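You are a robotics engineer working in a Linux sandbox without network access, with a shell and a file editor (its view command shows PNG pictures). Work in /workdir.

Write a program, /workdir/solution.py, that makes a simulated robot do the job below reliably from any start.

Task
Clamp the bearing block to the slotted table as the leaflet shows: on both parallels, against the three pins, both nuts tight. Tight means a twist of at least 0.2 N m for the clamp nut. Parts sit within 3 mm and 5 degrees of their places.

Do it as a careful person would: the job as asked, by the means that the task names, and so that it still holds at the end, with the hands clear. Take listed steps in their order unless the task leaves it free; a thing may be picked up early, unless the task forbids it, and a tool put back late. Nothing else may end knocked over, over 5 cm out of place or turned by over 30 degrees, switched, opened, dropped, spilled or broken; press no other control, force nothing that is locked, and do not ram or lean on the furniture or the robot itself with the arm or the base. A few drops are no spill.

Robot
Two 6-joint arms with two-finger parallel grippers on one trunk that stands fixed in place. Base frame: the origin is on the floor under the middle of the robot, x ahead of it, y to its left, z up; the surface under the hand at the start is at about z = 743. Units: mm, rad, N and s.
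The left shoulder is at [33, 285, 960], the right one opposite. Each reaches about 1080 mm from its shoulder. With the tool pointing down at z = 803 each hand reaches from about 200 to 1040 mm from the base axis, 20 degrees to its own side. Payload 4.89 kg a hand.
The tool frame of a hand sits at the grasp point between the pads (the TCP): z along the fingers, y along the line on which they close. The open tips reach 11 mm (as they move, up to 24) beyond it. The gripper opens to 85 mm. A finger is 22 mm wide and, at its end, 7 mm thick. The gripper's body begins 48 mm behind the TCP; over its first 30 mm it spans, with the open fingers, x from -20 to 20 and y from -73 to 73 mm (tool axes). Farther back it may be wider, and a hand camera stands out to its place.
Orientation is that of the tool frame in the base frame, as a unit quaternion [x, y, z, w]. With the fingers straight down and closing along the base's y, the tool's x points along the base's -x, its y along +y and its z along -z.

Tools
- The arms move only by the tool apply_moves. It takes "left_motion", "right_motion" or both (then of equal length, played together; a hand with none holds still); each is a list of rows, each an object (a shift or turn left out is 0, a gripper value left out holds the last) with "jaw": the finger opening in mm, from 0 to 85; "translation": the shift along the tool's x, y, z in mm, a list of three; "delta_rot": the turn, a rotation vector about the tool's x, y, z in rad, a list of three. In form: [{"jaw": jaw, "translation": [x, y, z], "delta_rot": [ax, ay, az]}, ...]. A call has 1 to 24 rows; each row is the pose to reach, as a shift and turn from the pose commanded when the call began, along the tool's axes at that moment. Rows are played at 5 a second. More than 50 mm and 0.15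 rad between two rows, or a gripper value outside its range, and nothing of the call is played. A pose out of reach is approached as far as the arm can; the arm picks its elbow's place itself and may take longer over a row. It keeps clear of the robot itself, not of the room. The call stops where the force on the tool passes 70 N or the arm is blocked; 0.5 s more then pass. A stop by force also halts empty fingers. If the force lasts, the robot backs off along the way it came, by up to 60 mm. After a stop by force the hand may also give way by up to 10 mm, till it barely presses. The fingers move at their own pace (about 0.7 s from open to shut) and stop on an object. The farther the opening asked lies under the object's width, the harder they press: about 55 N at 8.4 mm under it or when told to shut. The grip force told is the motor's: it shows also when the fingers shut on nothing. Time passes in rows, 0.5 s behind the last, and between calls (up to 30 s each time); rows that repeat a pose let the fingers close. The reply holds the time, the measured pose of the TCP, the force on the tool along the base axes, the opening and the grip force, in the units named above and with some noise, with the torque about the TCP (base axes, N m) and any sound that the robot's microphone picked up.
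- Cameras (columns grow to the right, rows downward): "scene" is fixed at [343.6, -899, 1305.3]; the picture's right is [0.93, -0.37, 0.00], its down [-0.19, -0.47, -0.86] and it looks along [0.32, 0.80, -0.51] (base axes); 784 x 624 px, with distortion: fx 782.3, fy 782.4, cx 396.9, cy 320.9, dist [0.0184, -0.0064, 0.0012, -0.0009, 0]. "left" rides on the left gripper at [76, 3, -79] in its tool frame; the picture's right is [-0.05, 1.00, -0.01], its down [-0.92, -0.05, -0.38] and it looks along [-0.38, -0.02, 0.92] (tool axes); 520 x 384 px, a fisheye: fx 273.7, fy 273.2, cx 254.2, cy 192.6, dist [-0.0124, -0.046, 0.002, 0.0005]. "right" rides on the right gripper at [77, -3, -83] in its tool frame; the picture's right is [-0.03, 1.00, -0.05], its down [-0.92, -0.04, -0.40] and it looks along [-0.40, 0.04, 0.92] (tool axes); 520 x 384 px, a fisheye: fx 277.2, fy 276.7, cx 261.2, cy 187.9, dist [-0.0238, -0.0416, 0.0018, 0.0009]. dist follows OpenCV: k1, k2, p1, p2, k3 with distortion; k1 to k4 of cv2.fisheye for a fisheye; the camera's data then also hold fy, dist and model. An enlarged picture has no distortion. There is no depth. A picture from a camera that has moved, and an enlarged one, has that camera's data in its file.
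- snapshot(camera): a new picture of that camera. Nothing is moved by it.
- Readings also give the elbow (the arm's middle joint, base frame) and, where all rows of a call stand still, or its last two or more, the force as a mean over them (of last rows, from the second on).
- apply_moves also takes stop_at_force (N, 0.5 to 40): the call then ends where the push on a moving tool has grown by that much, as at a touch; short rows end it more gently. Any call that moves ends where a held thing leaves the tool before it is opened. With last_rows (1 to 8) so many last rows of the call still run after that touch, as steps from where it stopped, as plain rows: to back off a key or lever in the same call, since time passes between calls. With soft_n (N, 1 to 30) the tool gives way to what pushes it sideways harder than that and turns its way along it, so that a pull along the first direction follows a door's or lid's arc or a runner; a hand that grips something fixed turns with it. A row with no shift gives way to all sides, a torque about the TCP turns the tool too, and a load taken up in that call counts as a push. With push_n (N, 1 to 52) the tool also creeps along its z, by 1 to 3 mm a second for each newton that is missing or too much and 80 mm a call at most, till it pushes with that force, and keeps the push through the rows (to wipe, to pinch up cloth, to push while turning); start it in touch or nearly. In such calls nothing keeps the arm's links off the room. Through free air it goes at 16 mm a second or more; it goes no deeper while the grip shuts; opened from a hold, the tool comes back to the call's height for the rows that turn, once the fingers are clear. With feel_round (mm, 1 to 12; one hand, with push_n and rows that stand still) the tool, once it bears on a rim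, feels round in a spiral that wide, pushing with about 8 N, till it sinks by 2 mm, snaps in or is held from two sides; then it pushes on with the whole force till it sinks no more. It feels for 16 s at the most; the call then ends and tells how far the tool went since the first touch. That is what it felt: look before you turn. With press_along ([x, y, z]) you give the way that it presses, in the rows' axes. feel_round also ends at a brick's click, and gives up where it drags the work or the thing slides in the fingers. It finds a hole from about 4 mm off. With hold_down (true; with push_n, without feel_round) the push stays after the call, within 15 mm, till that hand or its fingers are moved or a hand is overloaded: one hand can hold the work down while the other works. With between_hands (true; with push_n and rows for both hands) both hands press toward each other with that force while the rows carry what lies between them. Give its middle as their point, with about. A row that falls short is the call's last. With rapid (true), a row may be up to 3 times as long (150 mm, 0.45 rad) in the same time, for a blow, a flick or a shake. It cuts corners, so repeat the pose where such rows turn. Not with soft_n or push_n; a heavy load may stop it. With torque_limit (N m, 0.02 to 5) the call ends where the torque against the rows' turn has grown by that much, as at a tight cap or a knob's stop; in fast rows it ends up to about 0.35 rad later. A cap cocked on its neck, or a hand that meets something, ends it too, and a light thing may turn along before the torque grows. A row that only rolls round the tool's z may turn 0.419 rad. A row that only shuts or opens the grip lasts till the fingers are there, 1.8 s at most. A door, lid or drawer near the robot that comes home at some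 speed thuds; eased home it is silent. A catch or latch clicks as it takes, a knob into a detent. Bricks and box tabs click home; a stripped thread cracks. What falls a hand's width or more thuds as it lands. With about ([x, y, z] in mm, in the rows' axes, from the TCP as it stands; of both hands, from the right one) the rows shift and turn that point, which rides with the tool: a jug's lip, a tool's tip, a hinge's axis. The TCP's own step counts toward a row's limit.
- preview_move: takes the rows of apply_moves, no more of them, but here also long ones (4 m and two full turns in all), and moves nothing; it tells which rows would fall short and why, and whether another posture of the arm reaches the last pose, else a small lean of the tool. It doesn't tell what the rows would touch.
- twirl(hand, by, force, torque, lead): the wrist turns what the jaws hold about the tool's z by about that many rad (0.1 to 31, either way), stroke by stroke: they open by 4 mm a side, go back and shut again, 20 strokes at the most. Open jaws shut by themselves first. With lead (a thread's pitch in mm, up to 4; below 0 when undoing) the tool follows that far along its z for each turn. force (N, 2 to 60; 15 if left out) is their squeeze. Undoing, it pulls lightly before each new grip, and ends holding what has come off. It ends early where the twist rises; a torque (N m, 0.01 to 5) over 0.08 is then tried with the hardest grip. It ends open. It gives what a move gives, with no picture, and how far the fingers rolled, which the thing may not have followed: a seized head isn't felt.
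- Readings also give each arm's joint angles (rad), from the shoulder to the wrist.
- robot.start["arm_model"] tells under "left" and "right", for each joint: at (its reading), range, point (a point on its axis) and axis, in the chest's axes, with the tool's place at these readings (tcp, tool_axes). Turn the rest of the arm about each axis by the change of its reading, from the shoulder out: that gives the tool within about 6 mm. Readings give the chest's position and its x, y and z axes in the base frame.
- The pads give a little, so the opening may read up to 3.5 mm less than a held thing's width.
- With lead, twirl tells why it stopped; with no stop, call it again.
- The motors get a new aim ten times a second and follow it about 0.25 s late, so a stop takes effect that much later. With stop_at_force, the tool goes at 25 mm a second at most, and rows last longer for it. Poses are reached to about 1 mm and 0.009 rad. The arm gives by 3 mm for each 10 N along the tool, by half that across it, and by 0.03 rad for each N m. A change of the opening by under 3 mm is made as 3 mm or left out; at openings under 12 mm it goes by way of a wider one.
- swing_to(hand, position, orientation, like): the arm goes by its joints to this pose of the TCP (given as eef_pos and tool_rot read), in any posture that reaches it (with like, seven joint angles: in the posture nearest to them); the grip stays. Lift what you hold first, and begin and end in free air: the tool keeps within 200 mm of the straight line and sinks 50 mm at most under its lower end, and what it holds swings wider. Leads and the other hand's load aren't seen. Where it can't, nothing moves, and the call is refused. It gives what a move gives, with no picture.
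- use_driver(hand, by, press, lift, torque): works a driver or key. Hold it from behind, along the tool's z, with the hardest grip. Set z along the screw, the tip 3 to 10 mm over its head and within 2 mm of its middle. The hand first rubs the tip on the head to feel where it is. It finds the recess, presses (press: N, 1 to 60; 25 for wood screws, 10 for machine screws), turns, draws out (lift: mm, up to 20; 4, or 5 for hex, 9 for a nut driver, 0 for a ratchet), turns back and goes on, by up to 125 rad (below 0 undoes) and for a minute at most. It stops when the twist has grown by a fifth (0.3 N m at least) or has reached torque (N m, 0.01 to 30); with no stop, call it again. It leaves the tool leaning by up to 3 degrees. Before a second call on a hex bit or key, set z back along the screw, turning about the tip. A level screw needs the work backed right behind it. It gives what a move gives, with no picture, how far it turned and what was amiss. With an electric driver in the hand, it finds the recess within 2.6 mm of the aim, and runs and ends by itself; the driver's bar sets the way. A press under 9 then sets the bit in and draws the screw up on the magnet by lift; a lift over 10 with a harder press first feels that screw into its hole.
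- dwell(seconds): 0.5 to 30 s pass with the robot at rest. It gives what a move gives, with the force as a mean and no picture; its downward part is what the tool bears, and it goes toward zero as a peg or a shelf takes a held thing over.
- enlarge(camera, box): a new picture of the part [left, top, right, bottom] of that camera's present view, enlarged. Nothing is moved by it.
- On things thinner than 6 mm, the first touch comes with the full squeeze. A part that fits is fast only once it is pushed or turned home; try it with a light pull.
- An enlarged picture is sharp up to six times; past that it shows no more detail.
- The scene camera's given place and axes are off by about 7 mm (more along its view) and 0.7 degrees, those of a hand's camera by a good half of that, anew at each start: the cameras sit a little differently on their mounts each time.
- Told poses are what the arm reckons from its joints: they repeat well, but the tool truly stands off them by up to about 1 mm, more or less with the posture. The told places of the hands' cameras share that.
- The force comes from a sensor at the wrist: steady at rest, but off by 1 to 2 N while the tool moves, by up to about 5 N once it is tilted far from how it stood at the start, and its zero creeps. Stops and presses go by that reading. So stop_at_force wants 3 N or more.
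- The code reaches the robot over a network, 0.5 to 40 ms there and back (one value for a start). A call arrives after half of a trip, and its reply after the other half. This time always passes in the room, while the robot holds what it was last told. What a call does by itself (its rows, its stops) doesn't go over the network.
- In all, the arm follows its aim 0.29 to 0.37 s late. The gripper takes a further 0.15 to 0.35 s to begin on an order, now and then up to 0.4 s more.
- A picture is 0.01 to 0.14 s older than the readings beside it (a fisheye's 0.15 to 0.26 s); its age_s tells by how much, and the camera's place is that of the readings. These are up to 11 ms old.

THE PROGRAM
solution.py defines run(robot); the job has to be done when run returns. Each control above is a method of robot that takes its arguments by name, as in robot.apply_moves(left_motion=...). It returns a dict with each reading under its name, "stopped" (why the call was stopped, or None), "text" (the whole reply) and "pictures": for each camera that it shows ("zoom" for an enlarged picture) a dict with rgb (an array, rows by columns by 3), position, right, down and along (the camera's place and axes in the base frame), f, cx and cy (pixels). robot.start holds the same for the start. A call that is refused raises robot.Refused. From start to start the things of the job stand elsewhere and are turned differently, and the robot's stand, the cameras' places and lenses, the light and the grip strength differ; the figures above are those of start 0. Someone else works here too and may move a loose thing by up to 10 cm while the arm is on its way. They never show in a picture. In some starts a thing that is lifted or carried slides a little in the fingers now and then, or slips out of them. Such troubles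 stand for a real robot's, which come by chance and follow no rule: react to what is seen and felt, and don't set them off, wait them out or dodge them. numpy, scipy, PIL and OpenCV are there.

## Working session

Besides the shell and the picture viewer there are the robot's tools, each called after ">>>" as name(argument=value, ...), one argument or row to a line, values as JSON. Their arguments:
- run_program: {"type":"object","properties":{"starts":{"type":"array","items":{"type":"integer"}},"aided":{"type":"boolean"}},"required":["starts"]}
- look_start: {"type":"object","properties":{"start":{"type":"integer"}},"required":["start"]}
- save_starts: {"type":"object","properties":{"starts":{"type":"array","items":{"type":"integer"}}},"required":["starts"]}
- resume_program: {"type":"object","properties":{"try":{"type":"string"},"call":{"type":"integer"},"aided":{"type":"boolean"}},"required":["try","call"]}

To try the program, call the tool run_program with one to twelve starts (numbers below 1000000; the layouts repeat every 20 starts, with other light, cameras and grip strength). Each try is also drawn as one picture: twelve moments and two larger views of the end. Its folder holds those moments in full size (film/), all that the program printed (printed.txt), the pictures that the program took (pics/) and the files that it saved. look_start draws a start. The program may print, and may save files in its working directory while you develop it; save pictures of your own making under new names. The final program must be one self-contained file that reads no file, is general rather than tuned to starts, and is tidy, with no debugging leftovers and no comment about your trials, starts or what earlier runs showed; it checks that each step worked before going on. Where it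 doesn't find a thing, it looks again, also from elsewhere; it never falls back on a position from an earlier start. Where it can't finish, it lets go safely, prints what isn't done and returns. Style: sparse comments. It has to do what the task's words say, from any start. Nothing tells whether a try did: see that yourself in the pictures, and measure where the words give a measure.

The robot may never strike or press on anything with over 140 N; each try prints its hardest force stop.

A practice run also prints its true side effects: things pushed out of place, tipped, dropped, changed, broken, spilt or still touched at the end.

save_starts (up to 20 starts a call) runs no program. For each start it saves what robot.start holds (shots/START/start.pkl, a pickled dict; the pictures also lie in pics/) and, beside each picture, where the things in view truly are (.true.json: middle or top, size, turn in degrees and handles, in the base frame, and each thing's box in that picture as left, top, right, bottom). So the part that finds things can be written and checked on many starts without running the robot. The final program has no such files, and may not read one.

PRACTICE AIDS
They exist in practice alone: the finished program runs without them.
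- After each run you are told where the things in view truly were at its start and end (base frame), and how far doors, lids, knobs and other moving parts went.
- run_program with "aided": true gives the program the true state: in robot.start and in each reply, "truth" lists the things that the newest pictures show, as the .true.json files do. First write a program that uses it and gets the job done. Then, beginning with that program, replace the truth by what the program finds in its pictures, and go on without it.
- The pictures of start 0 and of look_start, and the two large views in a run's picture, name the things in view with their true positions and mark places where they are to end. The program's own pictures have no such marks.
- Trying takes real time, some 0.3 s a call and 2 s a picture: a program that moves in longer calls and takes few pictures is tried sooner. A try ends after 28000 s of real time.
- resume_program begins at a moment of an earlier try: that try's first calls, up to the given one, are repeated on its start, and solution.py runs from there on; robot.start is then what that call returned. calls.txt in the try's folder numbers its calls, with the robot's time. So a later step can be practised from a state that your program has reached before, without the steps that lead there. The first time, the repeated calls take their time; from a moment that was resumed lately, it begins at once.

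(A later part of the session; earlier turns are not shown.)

```bash
cd /workdir && cat src/g_plan.py; cat dev/log.py dev/off.py dev/show.py dev/rep.py dev/lg.sh dev/ed.py
```

```text
# ---------------------------------------------------------------- choosing a grip

AROUND = [np.array([np.sin(a), np.cos(a), 0]) for a in np.radians([0, 90, 30, 150, 60, 120])]
# Per kind: the point that is gripped, the lines to close along, the width, how far the tips pass the point, a cost.
GRIPS = {
    "pin": [((0, 0, 33), [Y], 12, 10, 0)],
    "bolt": [((0, 0, 56), AROUND[:1], 8, 11, 0), ((0, 0, 56), AROUND[1:], 8, 11, 4), ((0, 0, 30), AROUND, 8, 9, 25)],
    "parallel": [((x, 0, 8), [Y], 12, 5, abs(x)) for x in (0, 9, -9, 20, -20)]
                + [((0, 0, 7), [Z], 14, 3, 10), ((0, 0, 7), [X], 80, 3, 20)],
    "block": [((x, 0, 11), [Y], 50, 7, 2 * abs(x)) for x in (0, 7, -7, 15, -15)] + [((0, 0, 10), [Z], 20, 7, 10)],
    "packer": [((-3, 0, 24), [Y, -Y], 26, 12, 0), ((-9, 0, 34), [Y, -Y], 26, 6, 10),
               ((0, 0, 14), [X, -X], 38, 7, 15), ((-13, 0, 39), [X, -X], 12, 2.5, 30)],
    "strap": [((x, 0, 7), [Y, -Y], 24, 4, abs(x + 3)) for x in (-3, -12, 6, -21, 15)] + [((-12, 0, 6), [Z], 12, 8, 10)],
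    "nut": [((0, 0, 9.5), [Y], 28, 5, 0)],
}


def alike(thing):
    """The moves, in its own frame, that leave a part as it was."""
    flips = [np.eye(4)] + [turned(np.eye(4), np.pi * axis, thing.shape.middle) for axis in SAME.get(thing.kind, [])]
    spins = np.radians(np.arange(0, 360, 20)) if thing.kind in ROUND else [0]
    return [flip @ flat(0, 0, 0, spin) for flip in flips for spin in spins]


def lean(T):
    return np.degrees(np.arccos(np.clip(-T[2, 2], -1, 1)))


def grips(kind, scale):
    """The ways to hold a part: their cost, the tool's pose in the part's frame and the width."""
    for point, lines, width, depth, cost in GRIPS[kind]:
        for line, tilt in itertools.product(lines, np.radians(np.arange(0, 360, 7.5))):
            down = X if line[2] else -Z
            T = pose(np.multiply(point, scale))
            T[:3, :3] = np.array([np.cross(line, down), line, down]).T
            for aside, past in ((0, depth), (5, 4), (-5, 4), (8, 3), (-8, 3)):
                pad = pose((aside, 0, past * scale - fingertip(min(width * scale, 85))))
                yield cost + 2 * abs(aside), T @ pose(turn=tilt * Y) @ pad, width * scale


class Hop:
    """A way to take a part from one pose to another: each with the opening that has room there."""

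    def __init__(self, cost, arm, thing, grip, width, start, end):
        self.cost, self.arm, self.thing, self.grip, self.width = cost, arm, thing, grip, width
        (start, self.opening), (self.end, self.release) = start, end
        self.pick = inv(thing.T) @ start @ grip


class Planner:
    def __init__(self, bench, arms):
        self.bench, self.arms = bench, arms

    def gaps(self, arm, T, opening, things):
        """How far the hand and the wrist at a tool pose stay from each thing and from the clutter."""
        hand = Thing("hand", hand_shape(opening), T @ FROM_HAND)
        own, joints = hand.points, arm.posture(T)[3]
        low, high = own.min(0) - 12, own.max(0) + 12
        gaps = []
        for thing in things + [None]:
            points = thing.points if thing else self.bench.clutter
            gap = hand.distance(points[((points > low) & (points < high)).all(1)]).min(initial=99)
            if thing and thing.shape.radius > 50:
                gap = min(gap, thing.distance(own).min(), thing.distance(joints).min() - 62)
            else:
                gap = min(gap, norm(points[::5, None] - joints).min(initial=999) - 62)
            gaps.append(gap - 6 * (thing in (self.bench.leaflet, self.bench.walls)))
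        return np.array(gaps)

    def headroom(self, arm, T, held=None):
        """How far a travelling hand stays from all that is tall; below zero if out of reach."""
        room = self.gaps(arm, T, 85, [self.bench.leaflet, self.bench.walls]).min()
        if held:
            room = min(room, self.bench.leaflet.distance(apply(T, held.points)).min())
        return room if arm.reaches(T) else -99

    def aloft(self, T, held=None):
        """The pose raised until the hand and what it holds pass over all parts."""
        points = apply(T @ FROM_HAND, hand_shape(12).points)
        if held:
            points = np.vstack([points, apply(T, held.points)])
        return shifted(T, max(0, self.bench.height + 90 * self.bench.scale + 12 - points[:, 2].min()) * Z)

    def stance(self, arm, thing, T, grip, width, others):
        """What it costs to hold a part at a pose, and the best opening there."""
        tool = T @ grip
        if lean(tool) > (3 if thing.kind == "nut" and T[2, 3] > self.bench.height + 65 else 58):
            return np.inf, 0
        if not (arm.reaches(tool, 4) and arm.reaches(self.aloft(tool, thing.at(inv(grip))), 2)):
            return np.inf, 0
        _, roll, stretch, joints = arm.posture(tool)
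        lowest = min(apply(tool @ FROM_HAND, np.vstack(hand_shape(width).corners))[:, 2].min(), joints[:, 2].min() - 70)
        best = np.inf, 0
        if lowest > self.bench.height + 1.4:
            for opening in np.minimum(width + np.array([16, 10, 6]), 85):
                gaps = self.gaps(arm, tool, opening, others + [thing.at(T)])
                if gaps.min() > 1.5:
                    best = min(best, ((np.maximum(7 - gaps, 0) ** 2).sum(), opening))
                if best[0] < 4 or gaps.min() < -6:
                    break
        strain = 8 * ramp(abs(roll), 1, 3) + 10 * ramp(stretch, arm.length - 200, arm.length)
        return best[0] + lean(tool) + strain, best[1]

    def askew(self, thing):
        """Poses that the closing fingers may turn a part into; gripping it so lets the arm reach farther."""
        out = min((thing.middle - arm.base for arm in self.arms), key=norm)
        axis = unit(np.cross(out, Z))
        return [(cost, turned(thing.T, turn, thing.middle))
                for cost, turn in ((30, 0.1 * axis), (50, 0.2 * axis), (50, 0.35 * Z), (50, -0.35 * Z))]

    def hop(self, thing, ends, limit, askew=False):
        """The cheapest way to bring a part to one of the ends, (cost, poses that it passes) each, or None."""
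        others = self.bench.others(thing)
        same = np.array(alike(thing))
        starts = [(cost, [T @ S]) for cost, T in [(0, thing.T)] + askew * self.askew(thing) for S in same]
        ends = [(cost, [T @ S for T in path]) for cost, path in ends for S in same]
        costs = [np.array([cost for cost, _ in side]) for side in (starts, ends)]
        ups = [np.array([path[0][2, :3] for _, path in side]) for side in (starts, ends)]
        options = []
        for cost, grip, width in grips(thing.kind, self.bench.scale):
            leans = [np.degrees(np.arccos(np.clip(-up @ grip[:3, 2], -1, 1))) for up in ups]
            bounds = [c + np.where(angle < 58, angle, np.inf) for c, angle in zip(costs, leans)]
            if width < 82:
                options.append((cost + bounds[0].min() + bounds[1].min(), cost, grip, width, bounds))

        def cheapest(side, bounds, budget):
            best = budget, None
            for i in np.argsort(bounds):
                if bounds[i] >= best[0]:
                    break
                extra, path = side[i]
                each, openings = zip(*(self.stance(arm, thing, T, grip, width, others) for T in path))
                if extra + max(each) < best[0]:
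                    best = extra + max(each), (path[-1], min(openings))
            return best

        found = None
        for (least, cost, grip, width, bounds), arm in itertools.product(sorted(options, key=lambda o: o[0]), self.arms):
            if least >= limit:
                break
            taking, start = cheapest(starts, bounds[0], limit - cost - bounds[1].min())
            leaving, end = cheapest(ends, bounds[1], limit - cost - taking) if start else (0, None)
            if end:
                found = Hop(cost + taking + leaving, arm, thing, grip, width, start, end)
                limit = found.cost - 3
        return found

    def free_spots(self, thing, count=4):
        """Spots of bare bench with room for a part, near the table and within reach of both arms if possible."""
        bench = self.bench
        free = ndimage.binary_closing(bench.bare, np.ones((3, 3))) & ~bench.covered(bench.others(), 0)
        room = cv2.distanceTransform(np.uint8(free), cv2.DIST_L2, 3) * CELL - thing.shape.radius
        grid = apply(bench.table.T, bench.cells)
        farthest = np.max([norm((grid - arm.base)[..., :2]) for arm in self.arms], axis=0)
        cost = np.where(room > 6, 30 * ramp(room, 40, 6) + 0.3 * np.maximum(farthest - 780, 0), np.inf)
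        cost += 0.03 * norm(bench.cells) + 0.3 * np.maximum(560 - grid[..., 0], 0)
        spots = []
        while len(spots) < count and np.isfinite(cost.min()):
            best = np.unravel_index(cost.argmin(), cost.shape)
            spots.append((cost[best], bench.table.T @ pose(bench.cells[best])))
            cost[norm(grid - grid[best]) < 120] = np.inf
        return spots

    def resting_poses(self, thing):
        """Poses on free spots, with their costs: first the upright ones, then those on the side."""
        spots = self.free_spots(thing)
        for faces in ([-Z], [face for face in OTHER_FACES[thing.kind] if face[2] < 0.5]):
            yield [(cost, spot @ flat(0, 0, 0, yaw) @ resting(thing.shape, face)) for cost, spot in spots
                   for face in faces
                   for yaw in np.radians([0] if thing.kind in ROUND and face[2] else np.arange(0, 360, 45))]

    def detour(self, thing):
        """A way to a free spot, with the part set upright there if one hop can do it."""
        for ends in self.resting_poses(thing):
            found = self.hop(thing, [(cost, [T]) for cost, T in ends], 300, thing.kind not in ROUND) if ends else None
            if found:
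                return found
        return None

    def shelf(self, arm, held, width):
        """Where a held part can be put down as it is held, and the opening that lets go of it; or None."""
        for ends in self.resting_poses(held):
            for (_, T), S in itertools.product(ends, alike(held)):
                cost, opening = self.stance(arm, held, T @ S, inv(held.T), width, self.bench.others())
                if cost < 120:
                    return T @ S, opening
        return None


class Place:
    """Where a part belongs; entry is where it is set down before it goes there."""

    def __init__(self, bench, kind, x, y, z):
        yaw = np.pi if x > 0 and kind in ("packer", "strap") else 0
        self.kind, self.side, self.thing = kind, np.sign(x), None
        self.T = bench.table.T @ flat(*np.multiply((x, y, z), bench.scale), yaw)
        self.lead_in = bench.table.T[:3, 0] * self.side * (81 * bench.scale + 2.5) * (kind == "bolt")

    @property
    def path(self):
        return [shifted(self.T, self.lead_in)] * (self.kind == "bolt") + [self.T]


def leaflet_steps(bench):
    steps = [("pin", [(x, y, LEDGE) for x, y in HOLES]),
             ("bolt", [(64 * i, 0, LEDGE) for i in SIGNS]),
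             ("parallel", [(0, 16 * i, TOP) for i in SIGNS]),
             ("block", [(0, 0, 42)]),
             ("packer", [(105 * i, 0, TOP) for i in SIGNS]),
             ("strap", [(72 * i, 0, 62) for i in SIGNS]),
             ("nut", [(64 * i, 0, 74) for i in SIGNS])]
    return [[Place(bench, kind, *at) for at in spots] for kind, spots in steps]


# ======== dev overlay
import pickle, time, sys, traceback
np.set_printoptions(suppress=True, linewidth=200, precision=1, floatmode='fixed')
LOG = []; NCALL = [0]; VIEWS = []; FITS = []; JOB = [None]; T0 = [0]
def log(*a):
    s = ' '.join(str(x) for x in a); LOG.append(s)
    with open('log.txt', 'a') as f: f.write(s + '\n')
def tf(p):
    j = JOB[0]
    return apply(inv(j.bench.table.T), p) if j and j.bench else np.array(p)
class Spy:
    def __init__(self, robot): self.r = robot; self.start = robot.start; self.Refused = robot.Refused
    def __getattr__(self, name):
        def call(**k):
            out = getattr(self.r, name)(**k); NCALL[0] += 1
            if name in ('snapshot', 'enlarge'): return out
            hand = k.get('hand') or ('left' if 'left_motion' in k else 'right' if 'right_motion' in k else JOB[0].arm.name)
            opts = {a: b for a, b in k.items() if not a.endswith('motion') and a != 'hand'}
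            st = out['stopped'] or ''
            st0 = st
            if 'changed by as much' in st: st = 'TOUCH'
            if 'torque grew' in st: st = 'TWIST'
            if 'left the tool' in st: st = st[:17] + ' SLIPPED'
            f = sys._getframe(1); names = []
            while f and len(names) < 2:
                if f.f_code.co_name not in ('play', 'move', 'go', 'feel', 'travel', 'w'): names.append(f.f_code.co_name)
                f = f.f_back
            log('#%d' % NCALL[0], '<'.join(names), hand[0], name if name != 'apply_moves' else '', opts.pop('stop_at_force', ''), opts or '', tf(out[hand + '_eef_pos']), 'F', np.array(out[hand + '_force']), 'M%.2f' % out[hand + '_torque'][2], 'o', out[hand + '_opening'], st)
            extra = [l for l in out['text'].split('\n') if l and not l.startswith(('left_', 'right_', 'time', 'chest', 'left joints allow', 'right joints allow')) and 'changed by as much' not in l and l not in st0 and not l.startswith('played')]
            if extra: log('     TEXT', ' | '.join(extra)[:600])
            return out
        return call
_look = Arm.look
def look(self):
    v = _look(self); v.n = len(VIEWS); v.call = NCALL[0]; VIEWS.append(v); return v
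Arm.look = look
_fit = fit
def fit(views, things, sigma, spans, others=(), frame=None, **k):
    D, score = _fit(views, things, sigma, spans, others, frame, **k)
    f = sys._getframe(1)
    if f.f_code.co_name == 'fitted': f = f.f_back
    while f.f_code.co_name.startswith('<'): f = f.f_back
    name = f.f_code.co_name
    if name not in ('identify', 'pins_in') and views:
        fr = frame if frame is not None and name != 'sight' else shifted(pose(turn=rotvec(JOB[0].bench.table.T)), frame[:3, 3] if frame is not None else things[0].middle)
        E = inv(fr) @ D @ fr
        log('   fit%d' % len(FITS), name, things[0].kind, 'd', E[:3, 3], 'r', np.degrees(rotvec(E)), 'score %.2f' % score, 'at', tf(apply(D, things[0].middle)) if name == 'locate' else '')
        v = views[-1]; pts = []
        for t in things:
            m = Match(v, t.shape, D @ t.T, 1, [o for o in others if o is not t])
            pts.append(np.c_[v.project(apply(D @ t.T, m.points)), m.strength * (abs(m.offsets) < 1.2)])
        FITS.append((v.n, name + ' ' + things[0].kind + ' %.2f' % score, np.vstack(pts), [(t.kind, t.T) for t in things], D))
    return D, score
_detect = Bench.detect
def detect(self, *a, **k):
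    JOB[0].bench = self; before = list(self.things); _detect(self, *a, **k)
    log('DETECT', 'scale %.3f' % self.scale, self.table.T[:3, 3], 'yaw %.1f' % np.degrees(heading(self.table.T[:3, 0])), '; '.join('%s %s up%.1f %.2f' % (t.kind, tf(t.middle).round().astype(int), t.T[2, 2], t.score) for t in self.things if t not in before))
Bench.detect = detect
_take = Job.take
def take(self, hop):
    log('TAKE', hop.thing.kind, hop.arm.name, 'cost %.0f' % hop.cost, tf(hop.thing.middle), '->', tf(hop.end[:3, 3]), 'lean %.0f/%.0f' % (lean(hop.thing.T @ hop.pick), lean(hop.end @ hop.grip)), 'open %.0f/%.0f' % (hop.opening, hop.release), 't=%.0f' % (time.time() - T0[0]))
    return _take(self, hop)
Job.take = take
_ch = Job.check_hold
def check_hold(self, view):
    slid = _ch(self, view); log('   HOLD', self.held.kind, 'slid %.1f' % slid); return slid
Job.check_hold = check_hold
_rec = Job.recover
def recover(self, trouble):
    if trouble: log('TROUBLE', trouble)
    return _rec(self, trouble)
Job.recover = recover
_fill = Job.fill
def fill(self, places):
    _fill(self, places)
    for p in places:
        if p.thing:
            per = np.pi
            log('PLACED', p.kind, (tf(p.thing.T[:3, 3]) - tf(p.T[:3, 3]))[:2], '' if p.kind in ROUND else '%.1f' % np.degrees(wrap(heading(p.thing.T[:3, 0]) - heading(p.T[:3, 0]), per)), 's%.2f' % p.thing.score)
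Job.fill = fill
_init = Job.__init__
def init(self, robot):
    _init(self, robot); JOB[0] = self
Job.__init__ = init
_run = run
def run(robot):
    T0[0] = time.time(); NCALL[0] = 0; JOB[0] = None
    for l in (LOG, VIEWS, FITS): l.clear()
    try:
        _run(Spy(robot))
    except Exception:
        log(traceback.format_exc()); print(traceback.format_exc()[-700:])
    j = JOB[0]
    pickle.dump(dict(views=[dict(rgb=v.rgb, told=v.told, focal=v.focal, centre=v.centre, model=v.model, dist=v.dist, opening=v.opening, arm=v.arm.name, call=v.call) for v in VIEWS], fits=FITS,
                     arms={a.name: (a.fix, a.bias, a.mount) for a in j.arms}, start={k: v for k, v in robot.start.items()},
                     bench=j.bench and (j.bench.table.T, j.bench.scale, j.bench.leaflet.T, [(t.kind, t.T) for t in j.bench.things])), open('dev.pkl', 'wb'))
    print('calls', NCALL[0], 'pics', len(VIEWS), 'real %.0f' % (time.time() - T0[0]))
import glob,time,sys
from dev.u import *
exec(''.join(open(f).read() for f in sorted(glob.glob('/workdir/src/*.py'))))
np.set_printoptions(suppress=True,linewidth=170,precision=2)
RUNS=sorted(glob.glob('/workdir/runs/00[56]_*'),key=lambda r:int(r.split('start')[1]))
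def load(run):
    st,L=pickle.load(open(run+'/log.pkl','rb'))
    class R: start=st
    arms={n:Arm(R,n) for n in ('left','right')}; V=[]; truth={}
    for tag,n,rd,p,tr in L:
        a=arms[n]; a.reading=rd; a.note_mount(p); v=View(p,a); v.tag=tag; V.append(v)
        for t in tr or []: truth[t['name'],tuple(t['centre'])]=t
    for t in st['truth']: truth[t['name'],tuple(t['centre'])]=t
    return list(arms.values()),V,list(truth.values())
def loadcal(run):
    arms,V,truth=load(run); c=pickle.load(open(run+'/cal.pkl','rb'))
    for a,(f,b) in zip(arms,c['arms']): a.fix,a.bias=f,b
    for v in V: v.mask_hand()
    return arms,V,truth,c['T'],c['s'],c['leaf']
def overlay(v,items,k=2,mask=False):
    im=(255*(v.rgb/255.)**.7).astype(np.uint8)
    if mask: im[(v.room>0)&(v.room<1.2)]=(0,255,255)
    im=cv2.resize(im,None,fx=k,fy=k,interpolation=cv2.INTER_CUBIC)
    for S,T in items:
        i,o=S.visible_edges(apply(inv(T),v.eye))
        for p in (v.project(apply(T,S.points[i]))+.5)*k-.5: cv2.circle(im,tuple((p*16).astype(int)),6,(255,0,0),-1,cv2.LINE_AA,4)
    return im
def loadbench(run):
    st,L=pickle.load(open(run+'/log.pkl','rb'))
    class R: start=st
    arms=[Arm(R,n) for n in ('left','right')]; c=pickle.load(open(run+'/cal.pkl','rb'))
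    B=Bench(c['T'],c['s'],c['leaf']); th,B.clutter,B.bare=pickle.load(open(run+'/det.pkl','rb'))
    B.clutter=B.clutter[apply(inv(B.table.T),B.clutter)[:,0]>400]
    for k,T in th:
        if T[2,3]<B.height+4: T[2,3]=B.height-B.shapes[k].low[2]
        B.things.append(Thing(k,B.shapes[k],T))
    return arms,B
def loaddev(g):
    run=glob.glob('/workdir/runs/'+g)[0]; d=pickle.load(open(run+'/dev.pkl','rb'))
    class R: start=d['start']
    arms={n:Arm(R,n) for n in ('left','right')}; V=[]
    for n,a in arms.items(): a.fix,a.bias,a.mount=d['arms'][n]
    for v in d['views']:
        t=v['told']; a=arms[v['arm']]; a.reading=dict(a.reading); a.reading[a.name+'_opening']=v['opening']
        w=View(dict(rgb=v['rgb'],right=t[:3,0],down=t[:3,1],along=t[:3,2],position=t[:3,3],f=v['focal'][0],fy=v['focal'][1],cx=v['centre'][0]+.5,cy=v['centre'][1]+.5,model=v['model'],dist=v['dist']),a); w.call=v['call']; V.append(w)
    B=None
    if d['bench']:
        T,s,L,th=d['bench']; B=Bench(T,s,L@inv(FROM_HAND)); B.things=[Thing(k,B.shapes[k],P) for k,P in th]
        for t in B.things: t.place=B.table.distance(t.middle*[1,1,0]+[0,0,B.height+5])<0 or None
    return list(arms.values()),V,B,d
import sys,glob
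from dev.u import *
run=glob.glob('/workdir/runs/'+sys.argv[1])[0]; d=pickle.load(open(run+'/dev.pkl','rb'))
ims=[];labs=[]
sel=[]
for a in sys.argv[2:]:
    if a[0]=='v': sel.append(a)
    elif '-' in a: x,y=a.split('-'); sel+=list(range(int(x),min(int(y)+1,len(d['fits']))))
    else: sel.append(int(a))
for i in sel:
    if isinstance(i,str):
        v=min(d['views'],key=lambda v:abs(v['call']-int(i[1:]))); ims.append((255*(v['rgb'][:,68:452]/255.)**.7).astype(np.uint8)); labs.append('call %d'%v['call']); continue
    n,name,pts,_,_=d['fits'][i]; im=(255*(d['views'][n]['rgb']/255.)**.7).astype(np.uint8)
    c=(pts[:,:2].min(0)+pts[:,:2].max(0))/2 if len(pts) else np.array([260,192]); r=max(55,np.ptp(pts[:,:2],axis=0).max()*.6+15) if len(pts) else 190
    k=180/r; M=np.array([[k,0,180-k*c[0]],[0,k,180-k*c[1]]]); im=cv2.warpAffine(im,M,(360,360),flags=cv2.INTER_CUBIC)
    for x,y,g in pts: cv2.circle(im,tuple((16*(M@[x,y,1])).astype(int)),14,(0,255,255) if g>.5 else (255,0,0),-1,cv2.LINE_AA,4)
    ims.append(im); labs.append('%d %s'%(i,name))
sheet(ims,'a',min(len(ims),5),(300,300) if len(ims)>4 else (360,360),labels=labs)
import sys,glob,re
for run in sorted(glob.glob('/workdir/runs/%s*'%sys.argv[1]),key=lambda r:int(r.split('start')[1])):
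    L=[re.sub(r' +',' ',l.strip()).replace('[ ','[') for l in open(run+'/log.txt')]
    out=[]; last=''; worst=[]; tw=[]
    for i,l in enumerate(L):
        if l.startswith('TAKE'): last=l.split()[1]
        if 'SLIPPED' in l: out.append('SLIP %s %s %s %s'%(last,l.split()[0],l.split()[1],re.search(r'\[.*?\]',l)[0]))
        elif l.startswith('TROUBLE') and 'slipped' not in l: out.append('%d:%s'%(i,l[8:110]))
        elif l.startswith('#') and 'stopped' in l: out.append(l[:170])
        elif l.startswith('TEXT'): out.append('%d:%s %s'%(i,last,l[5:100]))
        elif l.startswith('HOLD') and float(l.split()[-1])>1.2: out.append('%d:%s'%(i,l))
        elif 'Error' in l: out.append(l)
        elif l.startswith('PLACED'):
            x=[float(v) for v in re.findall(r'-?\d+\.\d+',l)]; worst.append((l.split()[1][:3],(x[0]**2+x[1]**2)**.5,x[2] if len(x)>3 else 0,x[-1]))
            if 'nut' in l: tw.append([re.search(r'M(\S+)',m)[1] for m in L[:i] if 'tighten' in m and m.startswith('#')][-1:])
    print(run.split('/')[-1],'placed',len(worst),'max',' '.join('%s%.1f/%.1f°'%w[:3] for w in worst if w[1]>1.3 or abs(w[2])>1.5),'low',' '.join('%s%.2f'%(w[0],w[3]) for w in worst if w[3]<.55),'twist',sum(tw,[]))
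    for o in out[:int(sys.argv[2]) if sys.argv[2:] else 12]: print('    ',o)
#!/bin/sh
# usage: lg.sh runglob pattern nlines
awk "/$2/{f=1} f" /workdir/runs/$1/log.txt | sed 's/  */ /g; s/\[ /[/g' | cut -c1-${4:-200} | head -${3:-40}
def sub(p,*pairs):
    p='/workdir/'+(p if '/' in p else 'src/'+p); s=open(p).read()
    for a,b in zip(pairs[::2],pairs[1::2]):
        assert a in s,(p,a); s=s.replace(a,b)
    open(p,'w').write(s)
def cut(p,a,b,new):
    p='/workdir/'+(p if '/' in p else 'src/'+p); s=open(p).read(); i=s.index(a); j=s.index(b,i+1) if b else len(s)
    open(p,'w').write(s[:i]+new+s[j:])
```

```bash
cd /workdir && ls runs | tail -20; for s in 1 2 7 8 17 18; do echo == $s; grep -c . runs/011_start$s/log.txt; ls runs/011_start$s; done; tail -20 runs/011_start8/log.txt | sed 's/  */ /g' | cut -c1-200
```

```text
006_start17
006_start18
006_start19
006_start2
006_start29
006_start3
006_start4
006_start8
007_start12
008_start0
008_start12
008_start19
009_start19
010_start19
011_start1
011_start17
011_start18
011_start2
011_start7
011_start8
== 1
714
calls.txt
dev.pkl
film
film.png
log.txt
pics
printed.txt
solution.py
== 2
251
calls.txt
dev.pkl
film
film.png
log.txt
pics
printed.txt
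solution.py
== 7
341
calls.txt
dev.pkl
film
film.png
log.txt
pics
printed.txt
solution.py
== 8
272
calls.txt
film
film.png
log.txt
pics
printed.txt
solution.py
== 17
935
calls.txt
dev.pkl
film
film.png
log.txt
pics
printed.txt
solution.py
== 18
810
calls.txt
dev.pkl
film
film.png
log.txt
pics
printed.txt
solution.py
#229 sight<set_bolt l [-142.3 -0.4 105.7] F [0.1 0.1 0.2] M0.01 o 0.0 stopped in row 16 SLIPPED
TROUBLE a part slipped out of the fingers
#230 set_jaw<recover l [-142.3 -0.4 105.8] F [0.2 0.3 0.4] M0.01 o 24.1 
#231 tour<search l [-165.5 -57.6 185.6] F [ 0.3 0.4 -0.3] M0.01 o 84.7 
#233 tour<search l [-246.2 63.4 185.4] F [0.3 0.4 0.0] M0.00 o 84.7 
#235 tour<search l [-152.7 141.3 187.3] F [-0.2 0.8 -0.1] M0.00 o 84.7 
#237 tour<search l [-18.6 68.5 185.2] F [ 0.7 1.2 -0.1] M-0.02 o 84.7 
#239 tour<search l [-26.9 -53.6 185.5] F [ 0.7 0.9 -0.2] M0.00 o 84.7 
DETECT scale 0.962 [776.3 -49.7 737.9] yaw -88.4 bolt [-187 48 6] up-0.1 0.73
TAKE bolt left cost 161 [-186.8 48.1 6.2] -> [ 8.0 -158.0 0.0] lean 49/45 open 24/24 t=408
#241 take<take l [-185.1 48.6 125.7] F [ 1.5 -0.7 0.0] M-0.25 o 23.5 
#242 take<take l [-192.4 52.6 122.7] F [ 1.8 -0.8 0.9] M-0.27 o 23.5 
#243 take<take l 7 [-192.2 52.9 46.4] F [ 1.4 -0.6 0.2] M-0.24 o 23.5 
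 fit71 locate bolt d [-0.0 -0.3 0.0] r [0.0 0.0 0.5] score 0.86 at [-186.9 47.8 6.2]
#245 take<take l 7 [-192.3 52.6 26.7] F [ 1.3 -1.0 0.8] M-0.24 o 23.5 
 fit72 locate bolt d [-0.1 -0.2 0.0] r [ 0.0 0.0 -0.0] score 0.83 at [-187.0 47.6 6.2]
#247 set_jaw<take l [-192.3 52.6 26.7] F [ 1.4 -1.0 0.8] M-0.26 o 7.5 
 fit73 in_hand bolt d [0.2 0.4 0.0] r [0.0 0.0 0.0] score 0.80 at 
 fit74 in_hand bolt d [ 0.2 -0.0 -0.6] r [-0.0 0.5 0.0] score 0.80 at 
#249 lift<make_way l 30 [-192.4 52.8 48.2] F [ 1.5 -0.8 -0.4] M-0.26 o 7.5 
```

```bash
cd /workdir && sh dev/lg.sh 011_start7 'TAKE' 60 170
```

```text
TAKE pin left cost 1 [-191.1 34.6 21.8] -> [-53.9 20.1 13.7] lean 0/0 open 29/29 t=120
#69 use<take r [399.3 -527.1 314.6] F [0.1 0.7 -0.3] M0.00 o 0.0 
#70 take<take l [-190.7 34.7 130.9] F [-0.3 -0.2 -0.1] M-0.01 o 28.8 
#71 take<take l 7 [-190.7 34.8 82.1] F [-0.5 -0.2 -0.2] M-0.01 o 28.8 
 fit1 locate pin d [0.9 0.6 0.0] r [0.0 0.0 0.0] score 0.84 at [-190.2 35.2 21.8]
#73 take<take l 7 [-190.7 35.3 48.7] F [-0.5 0.4 0.2] M-0.01 o 28.8 
 fit2 locate pin d [0.0 0.4 0.0] r [0.0 0.0 0.0] score 0.86 at [-190.1 35.7 21.8]
#75 set_jaw<take l [-190.7 35.3 48.8] F [-0.6 0.0 0.4] M-0.01 o 12.4 
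 fit3 in_hand pin d [0.3 0.1 -0.0] r [-0.0 0.0 -0.0] score 0.89 at 
 fit4 in_hand pin d [-0.6 -0.1 1.2] r [0.0 -0.6 0.0] score 0.89 at 
#77 lift<fill l 30 [-190.8 35.3 71.5] F [0.0 -0.3 -0.9] M-0.02 o 12.4 
#78 sight<set_pin l [-53.9 20.3 108.6] F [0.2 0.3 -0.8] M0.00 o 12.4 
 fit5 in_hand pin d [-0.5 -0.1 0.9] r [-0.0 -1.0 0.0] score 0.89 at 
 HOLD pin slid 0.4
 fit6 sight table d [0.6 0.2 0.0] r [0.0 0.0 0.1] score 0.88 at 
#80 lower<seat l 6 [-54.1 20.5 82.1] F [0.2 0.0 -0.5] M0.01 o 12.4 
#81 lower<seat l 6 [-53.9 20.6 62.7] F [0.6 0.7 1.5] M-0.01 o 12.4 TOUCH
#82 set_jaw<let_go l [-53.9 20.6 62.6] F [-0.5 0.2 0.1] M-0.01 o 28.8 
#83 let_go<fill l [-53.6 20.8 107.1] F [-0.4 0.2 -0.5] M-0.02 o 28.8 
 fit7 locate pin d [0.2 -0.3 0.0] r [0.0 0.0 0.0] score 0.84 at [-53.5 20.8 36.0]
PLACED pin [0.0 0.0] s0.84
TAKE pin left cost 2 [-405.5 61.7 21.8] -> [-29.6 32.8 13.7] lean 0/0 open 29/29 t=163
#85 take<take l [-405.5 61.6 131.9] F [-0.1 -0.7 0.1] M-0.02 o 28.8 
#86 take<take l 7 [-405.5 62.1 81.8] F [-0.1 0.2 0.1] M0.01 o 28.8 
 fit8 locate pin d [0.1 1.3 0.0] r [0.0 0.0 0.0] score 0.81 at [-405.4 63.0 21.8]
#88 take<take l 7 [-406.0 63.2 49.1] F [0.0 -0.1 0.0] M-0.02 o 28.8 
 fit9 locate pin d [-0.2 -0.4 0.0] r [0.0 0.0 0.0] score 0.96 at [-405.6 62.6 21.8]
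#90 set_jaw<take l [-405.9 63.1 49.1] F [-0.4 0.5 -0.5] M-0.02 o 12.8 
 fit10 in_hand pin d [-0.1 -0.2 0.0] r [-0.0 -0.0 -0.0] score 0.90 at 
 fit11 in_hand pin d [-1.2 -0.1 1.6] r [-0.0 -0.2 -0.0] score 0.91 at 
#92 lift<fill l 30 [-405.8 63.2 70.5] F [-0.8 -0.3 -1.0] M-0.03 o 12.8 
#93 sight<set_pin l [-29.2 34.2 108.6] F [-0.1 0.1 -0.3] M-0.01 o 12.8 
 fit12 in_hand pin d [-1.9 -0.1 2.3] r [-0.0 0.3 0.0] score 0.89 at 
 HOLD pin slid 1.1
 fit13 sight table d [-0.5 0.7 0.0] r [0.0 0.0 0.2] score 0.79 at 
#95 lower<seat l 6 [-30.0 35.1 82.2] F [0.2 -0.1 -0.1] M-0.01 o 12.8 
#96 lower<seat l 6 [-29.8 34.1 62.9] F [0.2 -0.8 1.1] M0.00 o 12.8 TOUCH
#97 set_jaw<let_go l [-29.8 34.1 62.9] F [-0.5 -0.3 0.3] M0.00 o 28.4 
#98 let_go<fill l [-29.8 34.1 106.6] F [-0.3 0.4 -0.7] M-0.02 o 28.4 
 fit14 locate pin d [-0.6 -0.4 0.0] r [0.0 0.0 0.0] score 0.89 at [-30.0 33.4 36.0]
PLACED pin [0.0 0.0] s0.89
TAKE pin left cost 8 [-221.2 157.5 21.8] -> [29.6 32.8 13.7] lean 0/0 open 29/29 t=191
#100 take<take l [-221.2 157.7 132.7] F [0.0 -0.5 -0.1] M-0.03 o 28.8 
#101 take<take l 7 [-221.1 157.7 82.2] F [0.4 0.0 0.0] M0.00 o 28.8 
 fit15 locate pin d [0.7 0.9 0.0] r [0.0 0.0 0.0] score 0.85 at [-220.5 158.4 21.8]
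#103 take<take l 7 [-220.7 158.6 49.2] F [-0.3 -0.2 -0.3] M0.00 o 28.8 
 fit16 locate pin d [-0.2 0.1 0.0] r [0.0 0.0 0.0] score 0.98 at [-220.7 158.5 21.8]
#105 set_jaw<take l [-220.7 158.7 49.2] F [-0.4 0.1 0.1] M0.01 o 12.4 
 fit17 in_hand pin d [-0.4 0.1 0.0] r [0.0 0.0 -0.0] score 0.84 at 
 fit18 in_hand pin d [-2.2 -0.1 3.0] r [0.0 1.0 -0.0] score 0.92 at 
#107 lift<fill l 30 [-220.7 158.3 71.2] F [-0.3 -0.2 -1.1] M-0.01 o 12.4 
#108 sight<set_pin l [29.5 33.7 109.7] F [-0.5 0.2 -0.7] M0.00 o 12.4 
 fit19 in_hand pin d [-1.8 -0.1 2.3] r [0.0 0.6 -0.0] score 0.92 at 
 HOLD pin slid 0.8
 fit20 sight table d [-0.1 0.6 0.0] r [0.0 0.0 0.1] score 0.79 at 
#110 lower<seat l 6 [29.2 33.5 82.7] F [-0.2 -0.1 0.0] M-0.01 o 12.4 
#111 lower<seat l 6 [29.7 33.7 62.8] F [0.4 -0.6 0.5] M-0.01 o 12.4 TOUCH
#112 set_jaw<let_go l [29.7 33.7 62.8] F [-0.3 -0.2 -0.2] M-0.01 o 28.4 
#113 let_go<fill l [29.7 33.7 107.1] F [-0.4 -0.5 -0.8] M-0.03 o 28.4 
 fit21 locate pin d [-1.1 -0.7 0.0] r [0.0 0.0 0.0] score 0.89 at [29.2 33.3 36.0]
```

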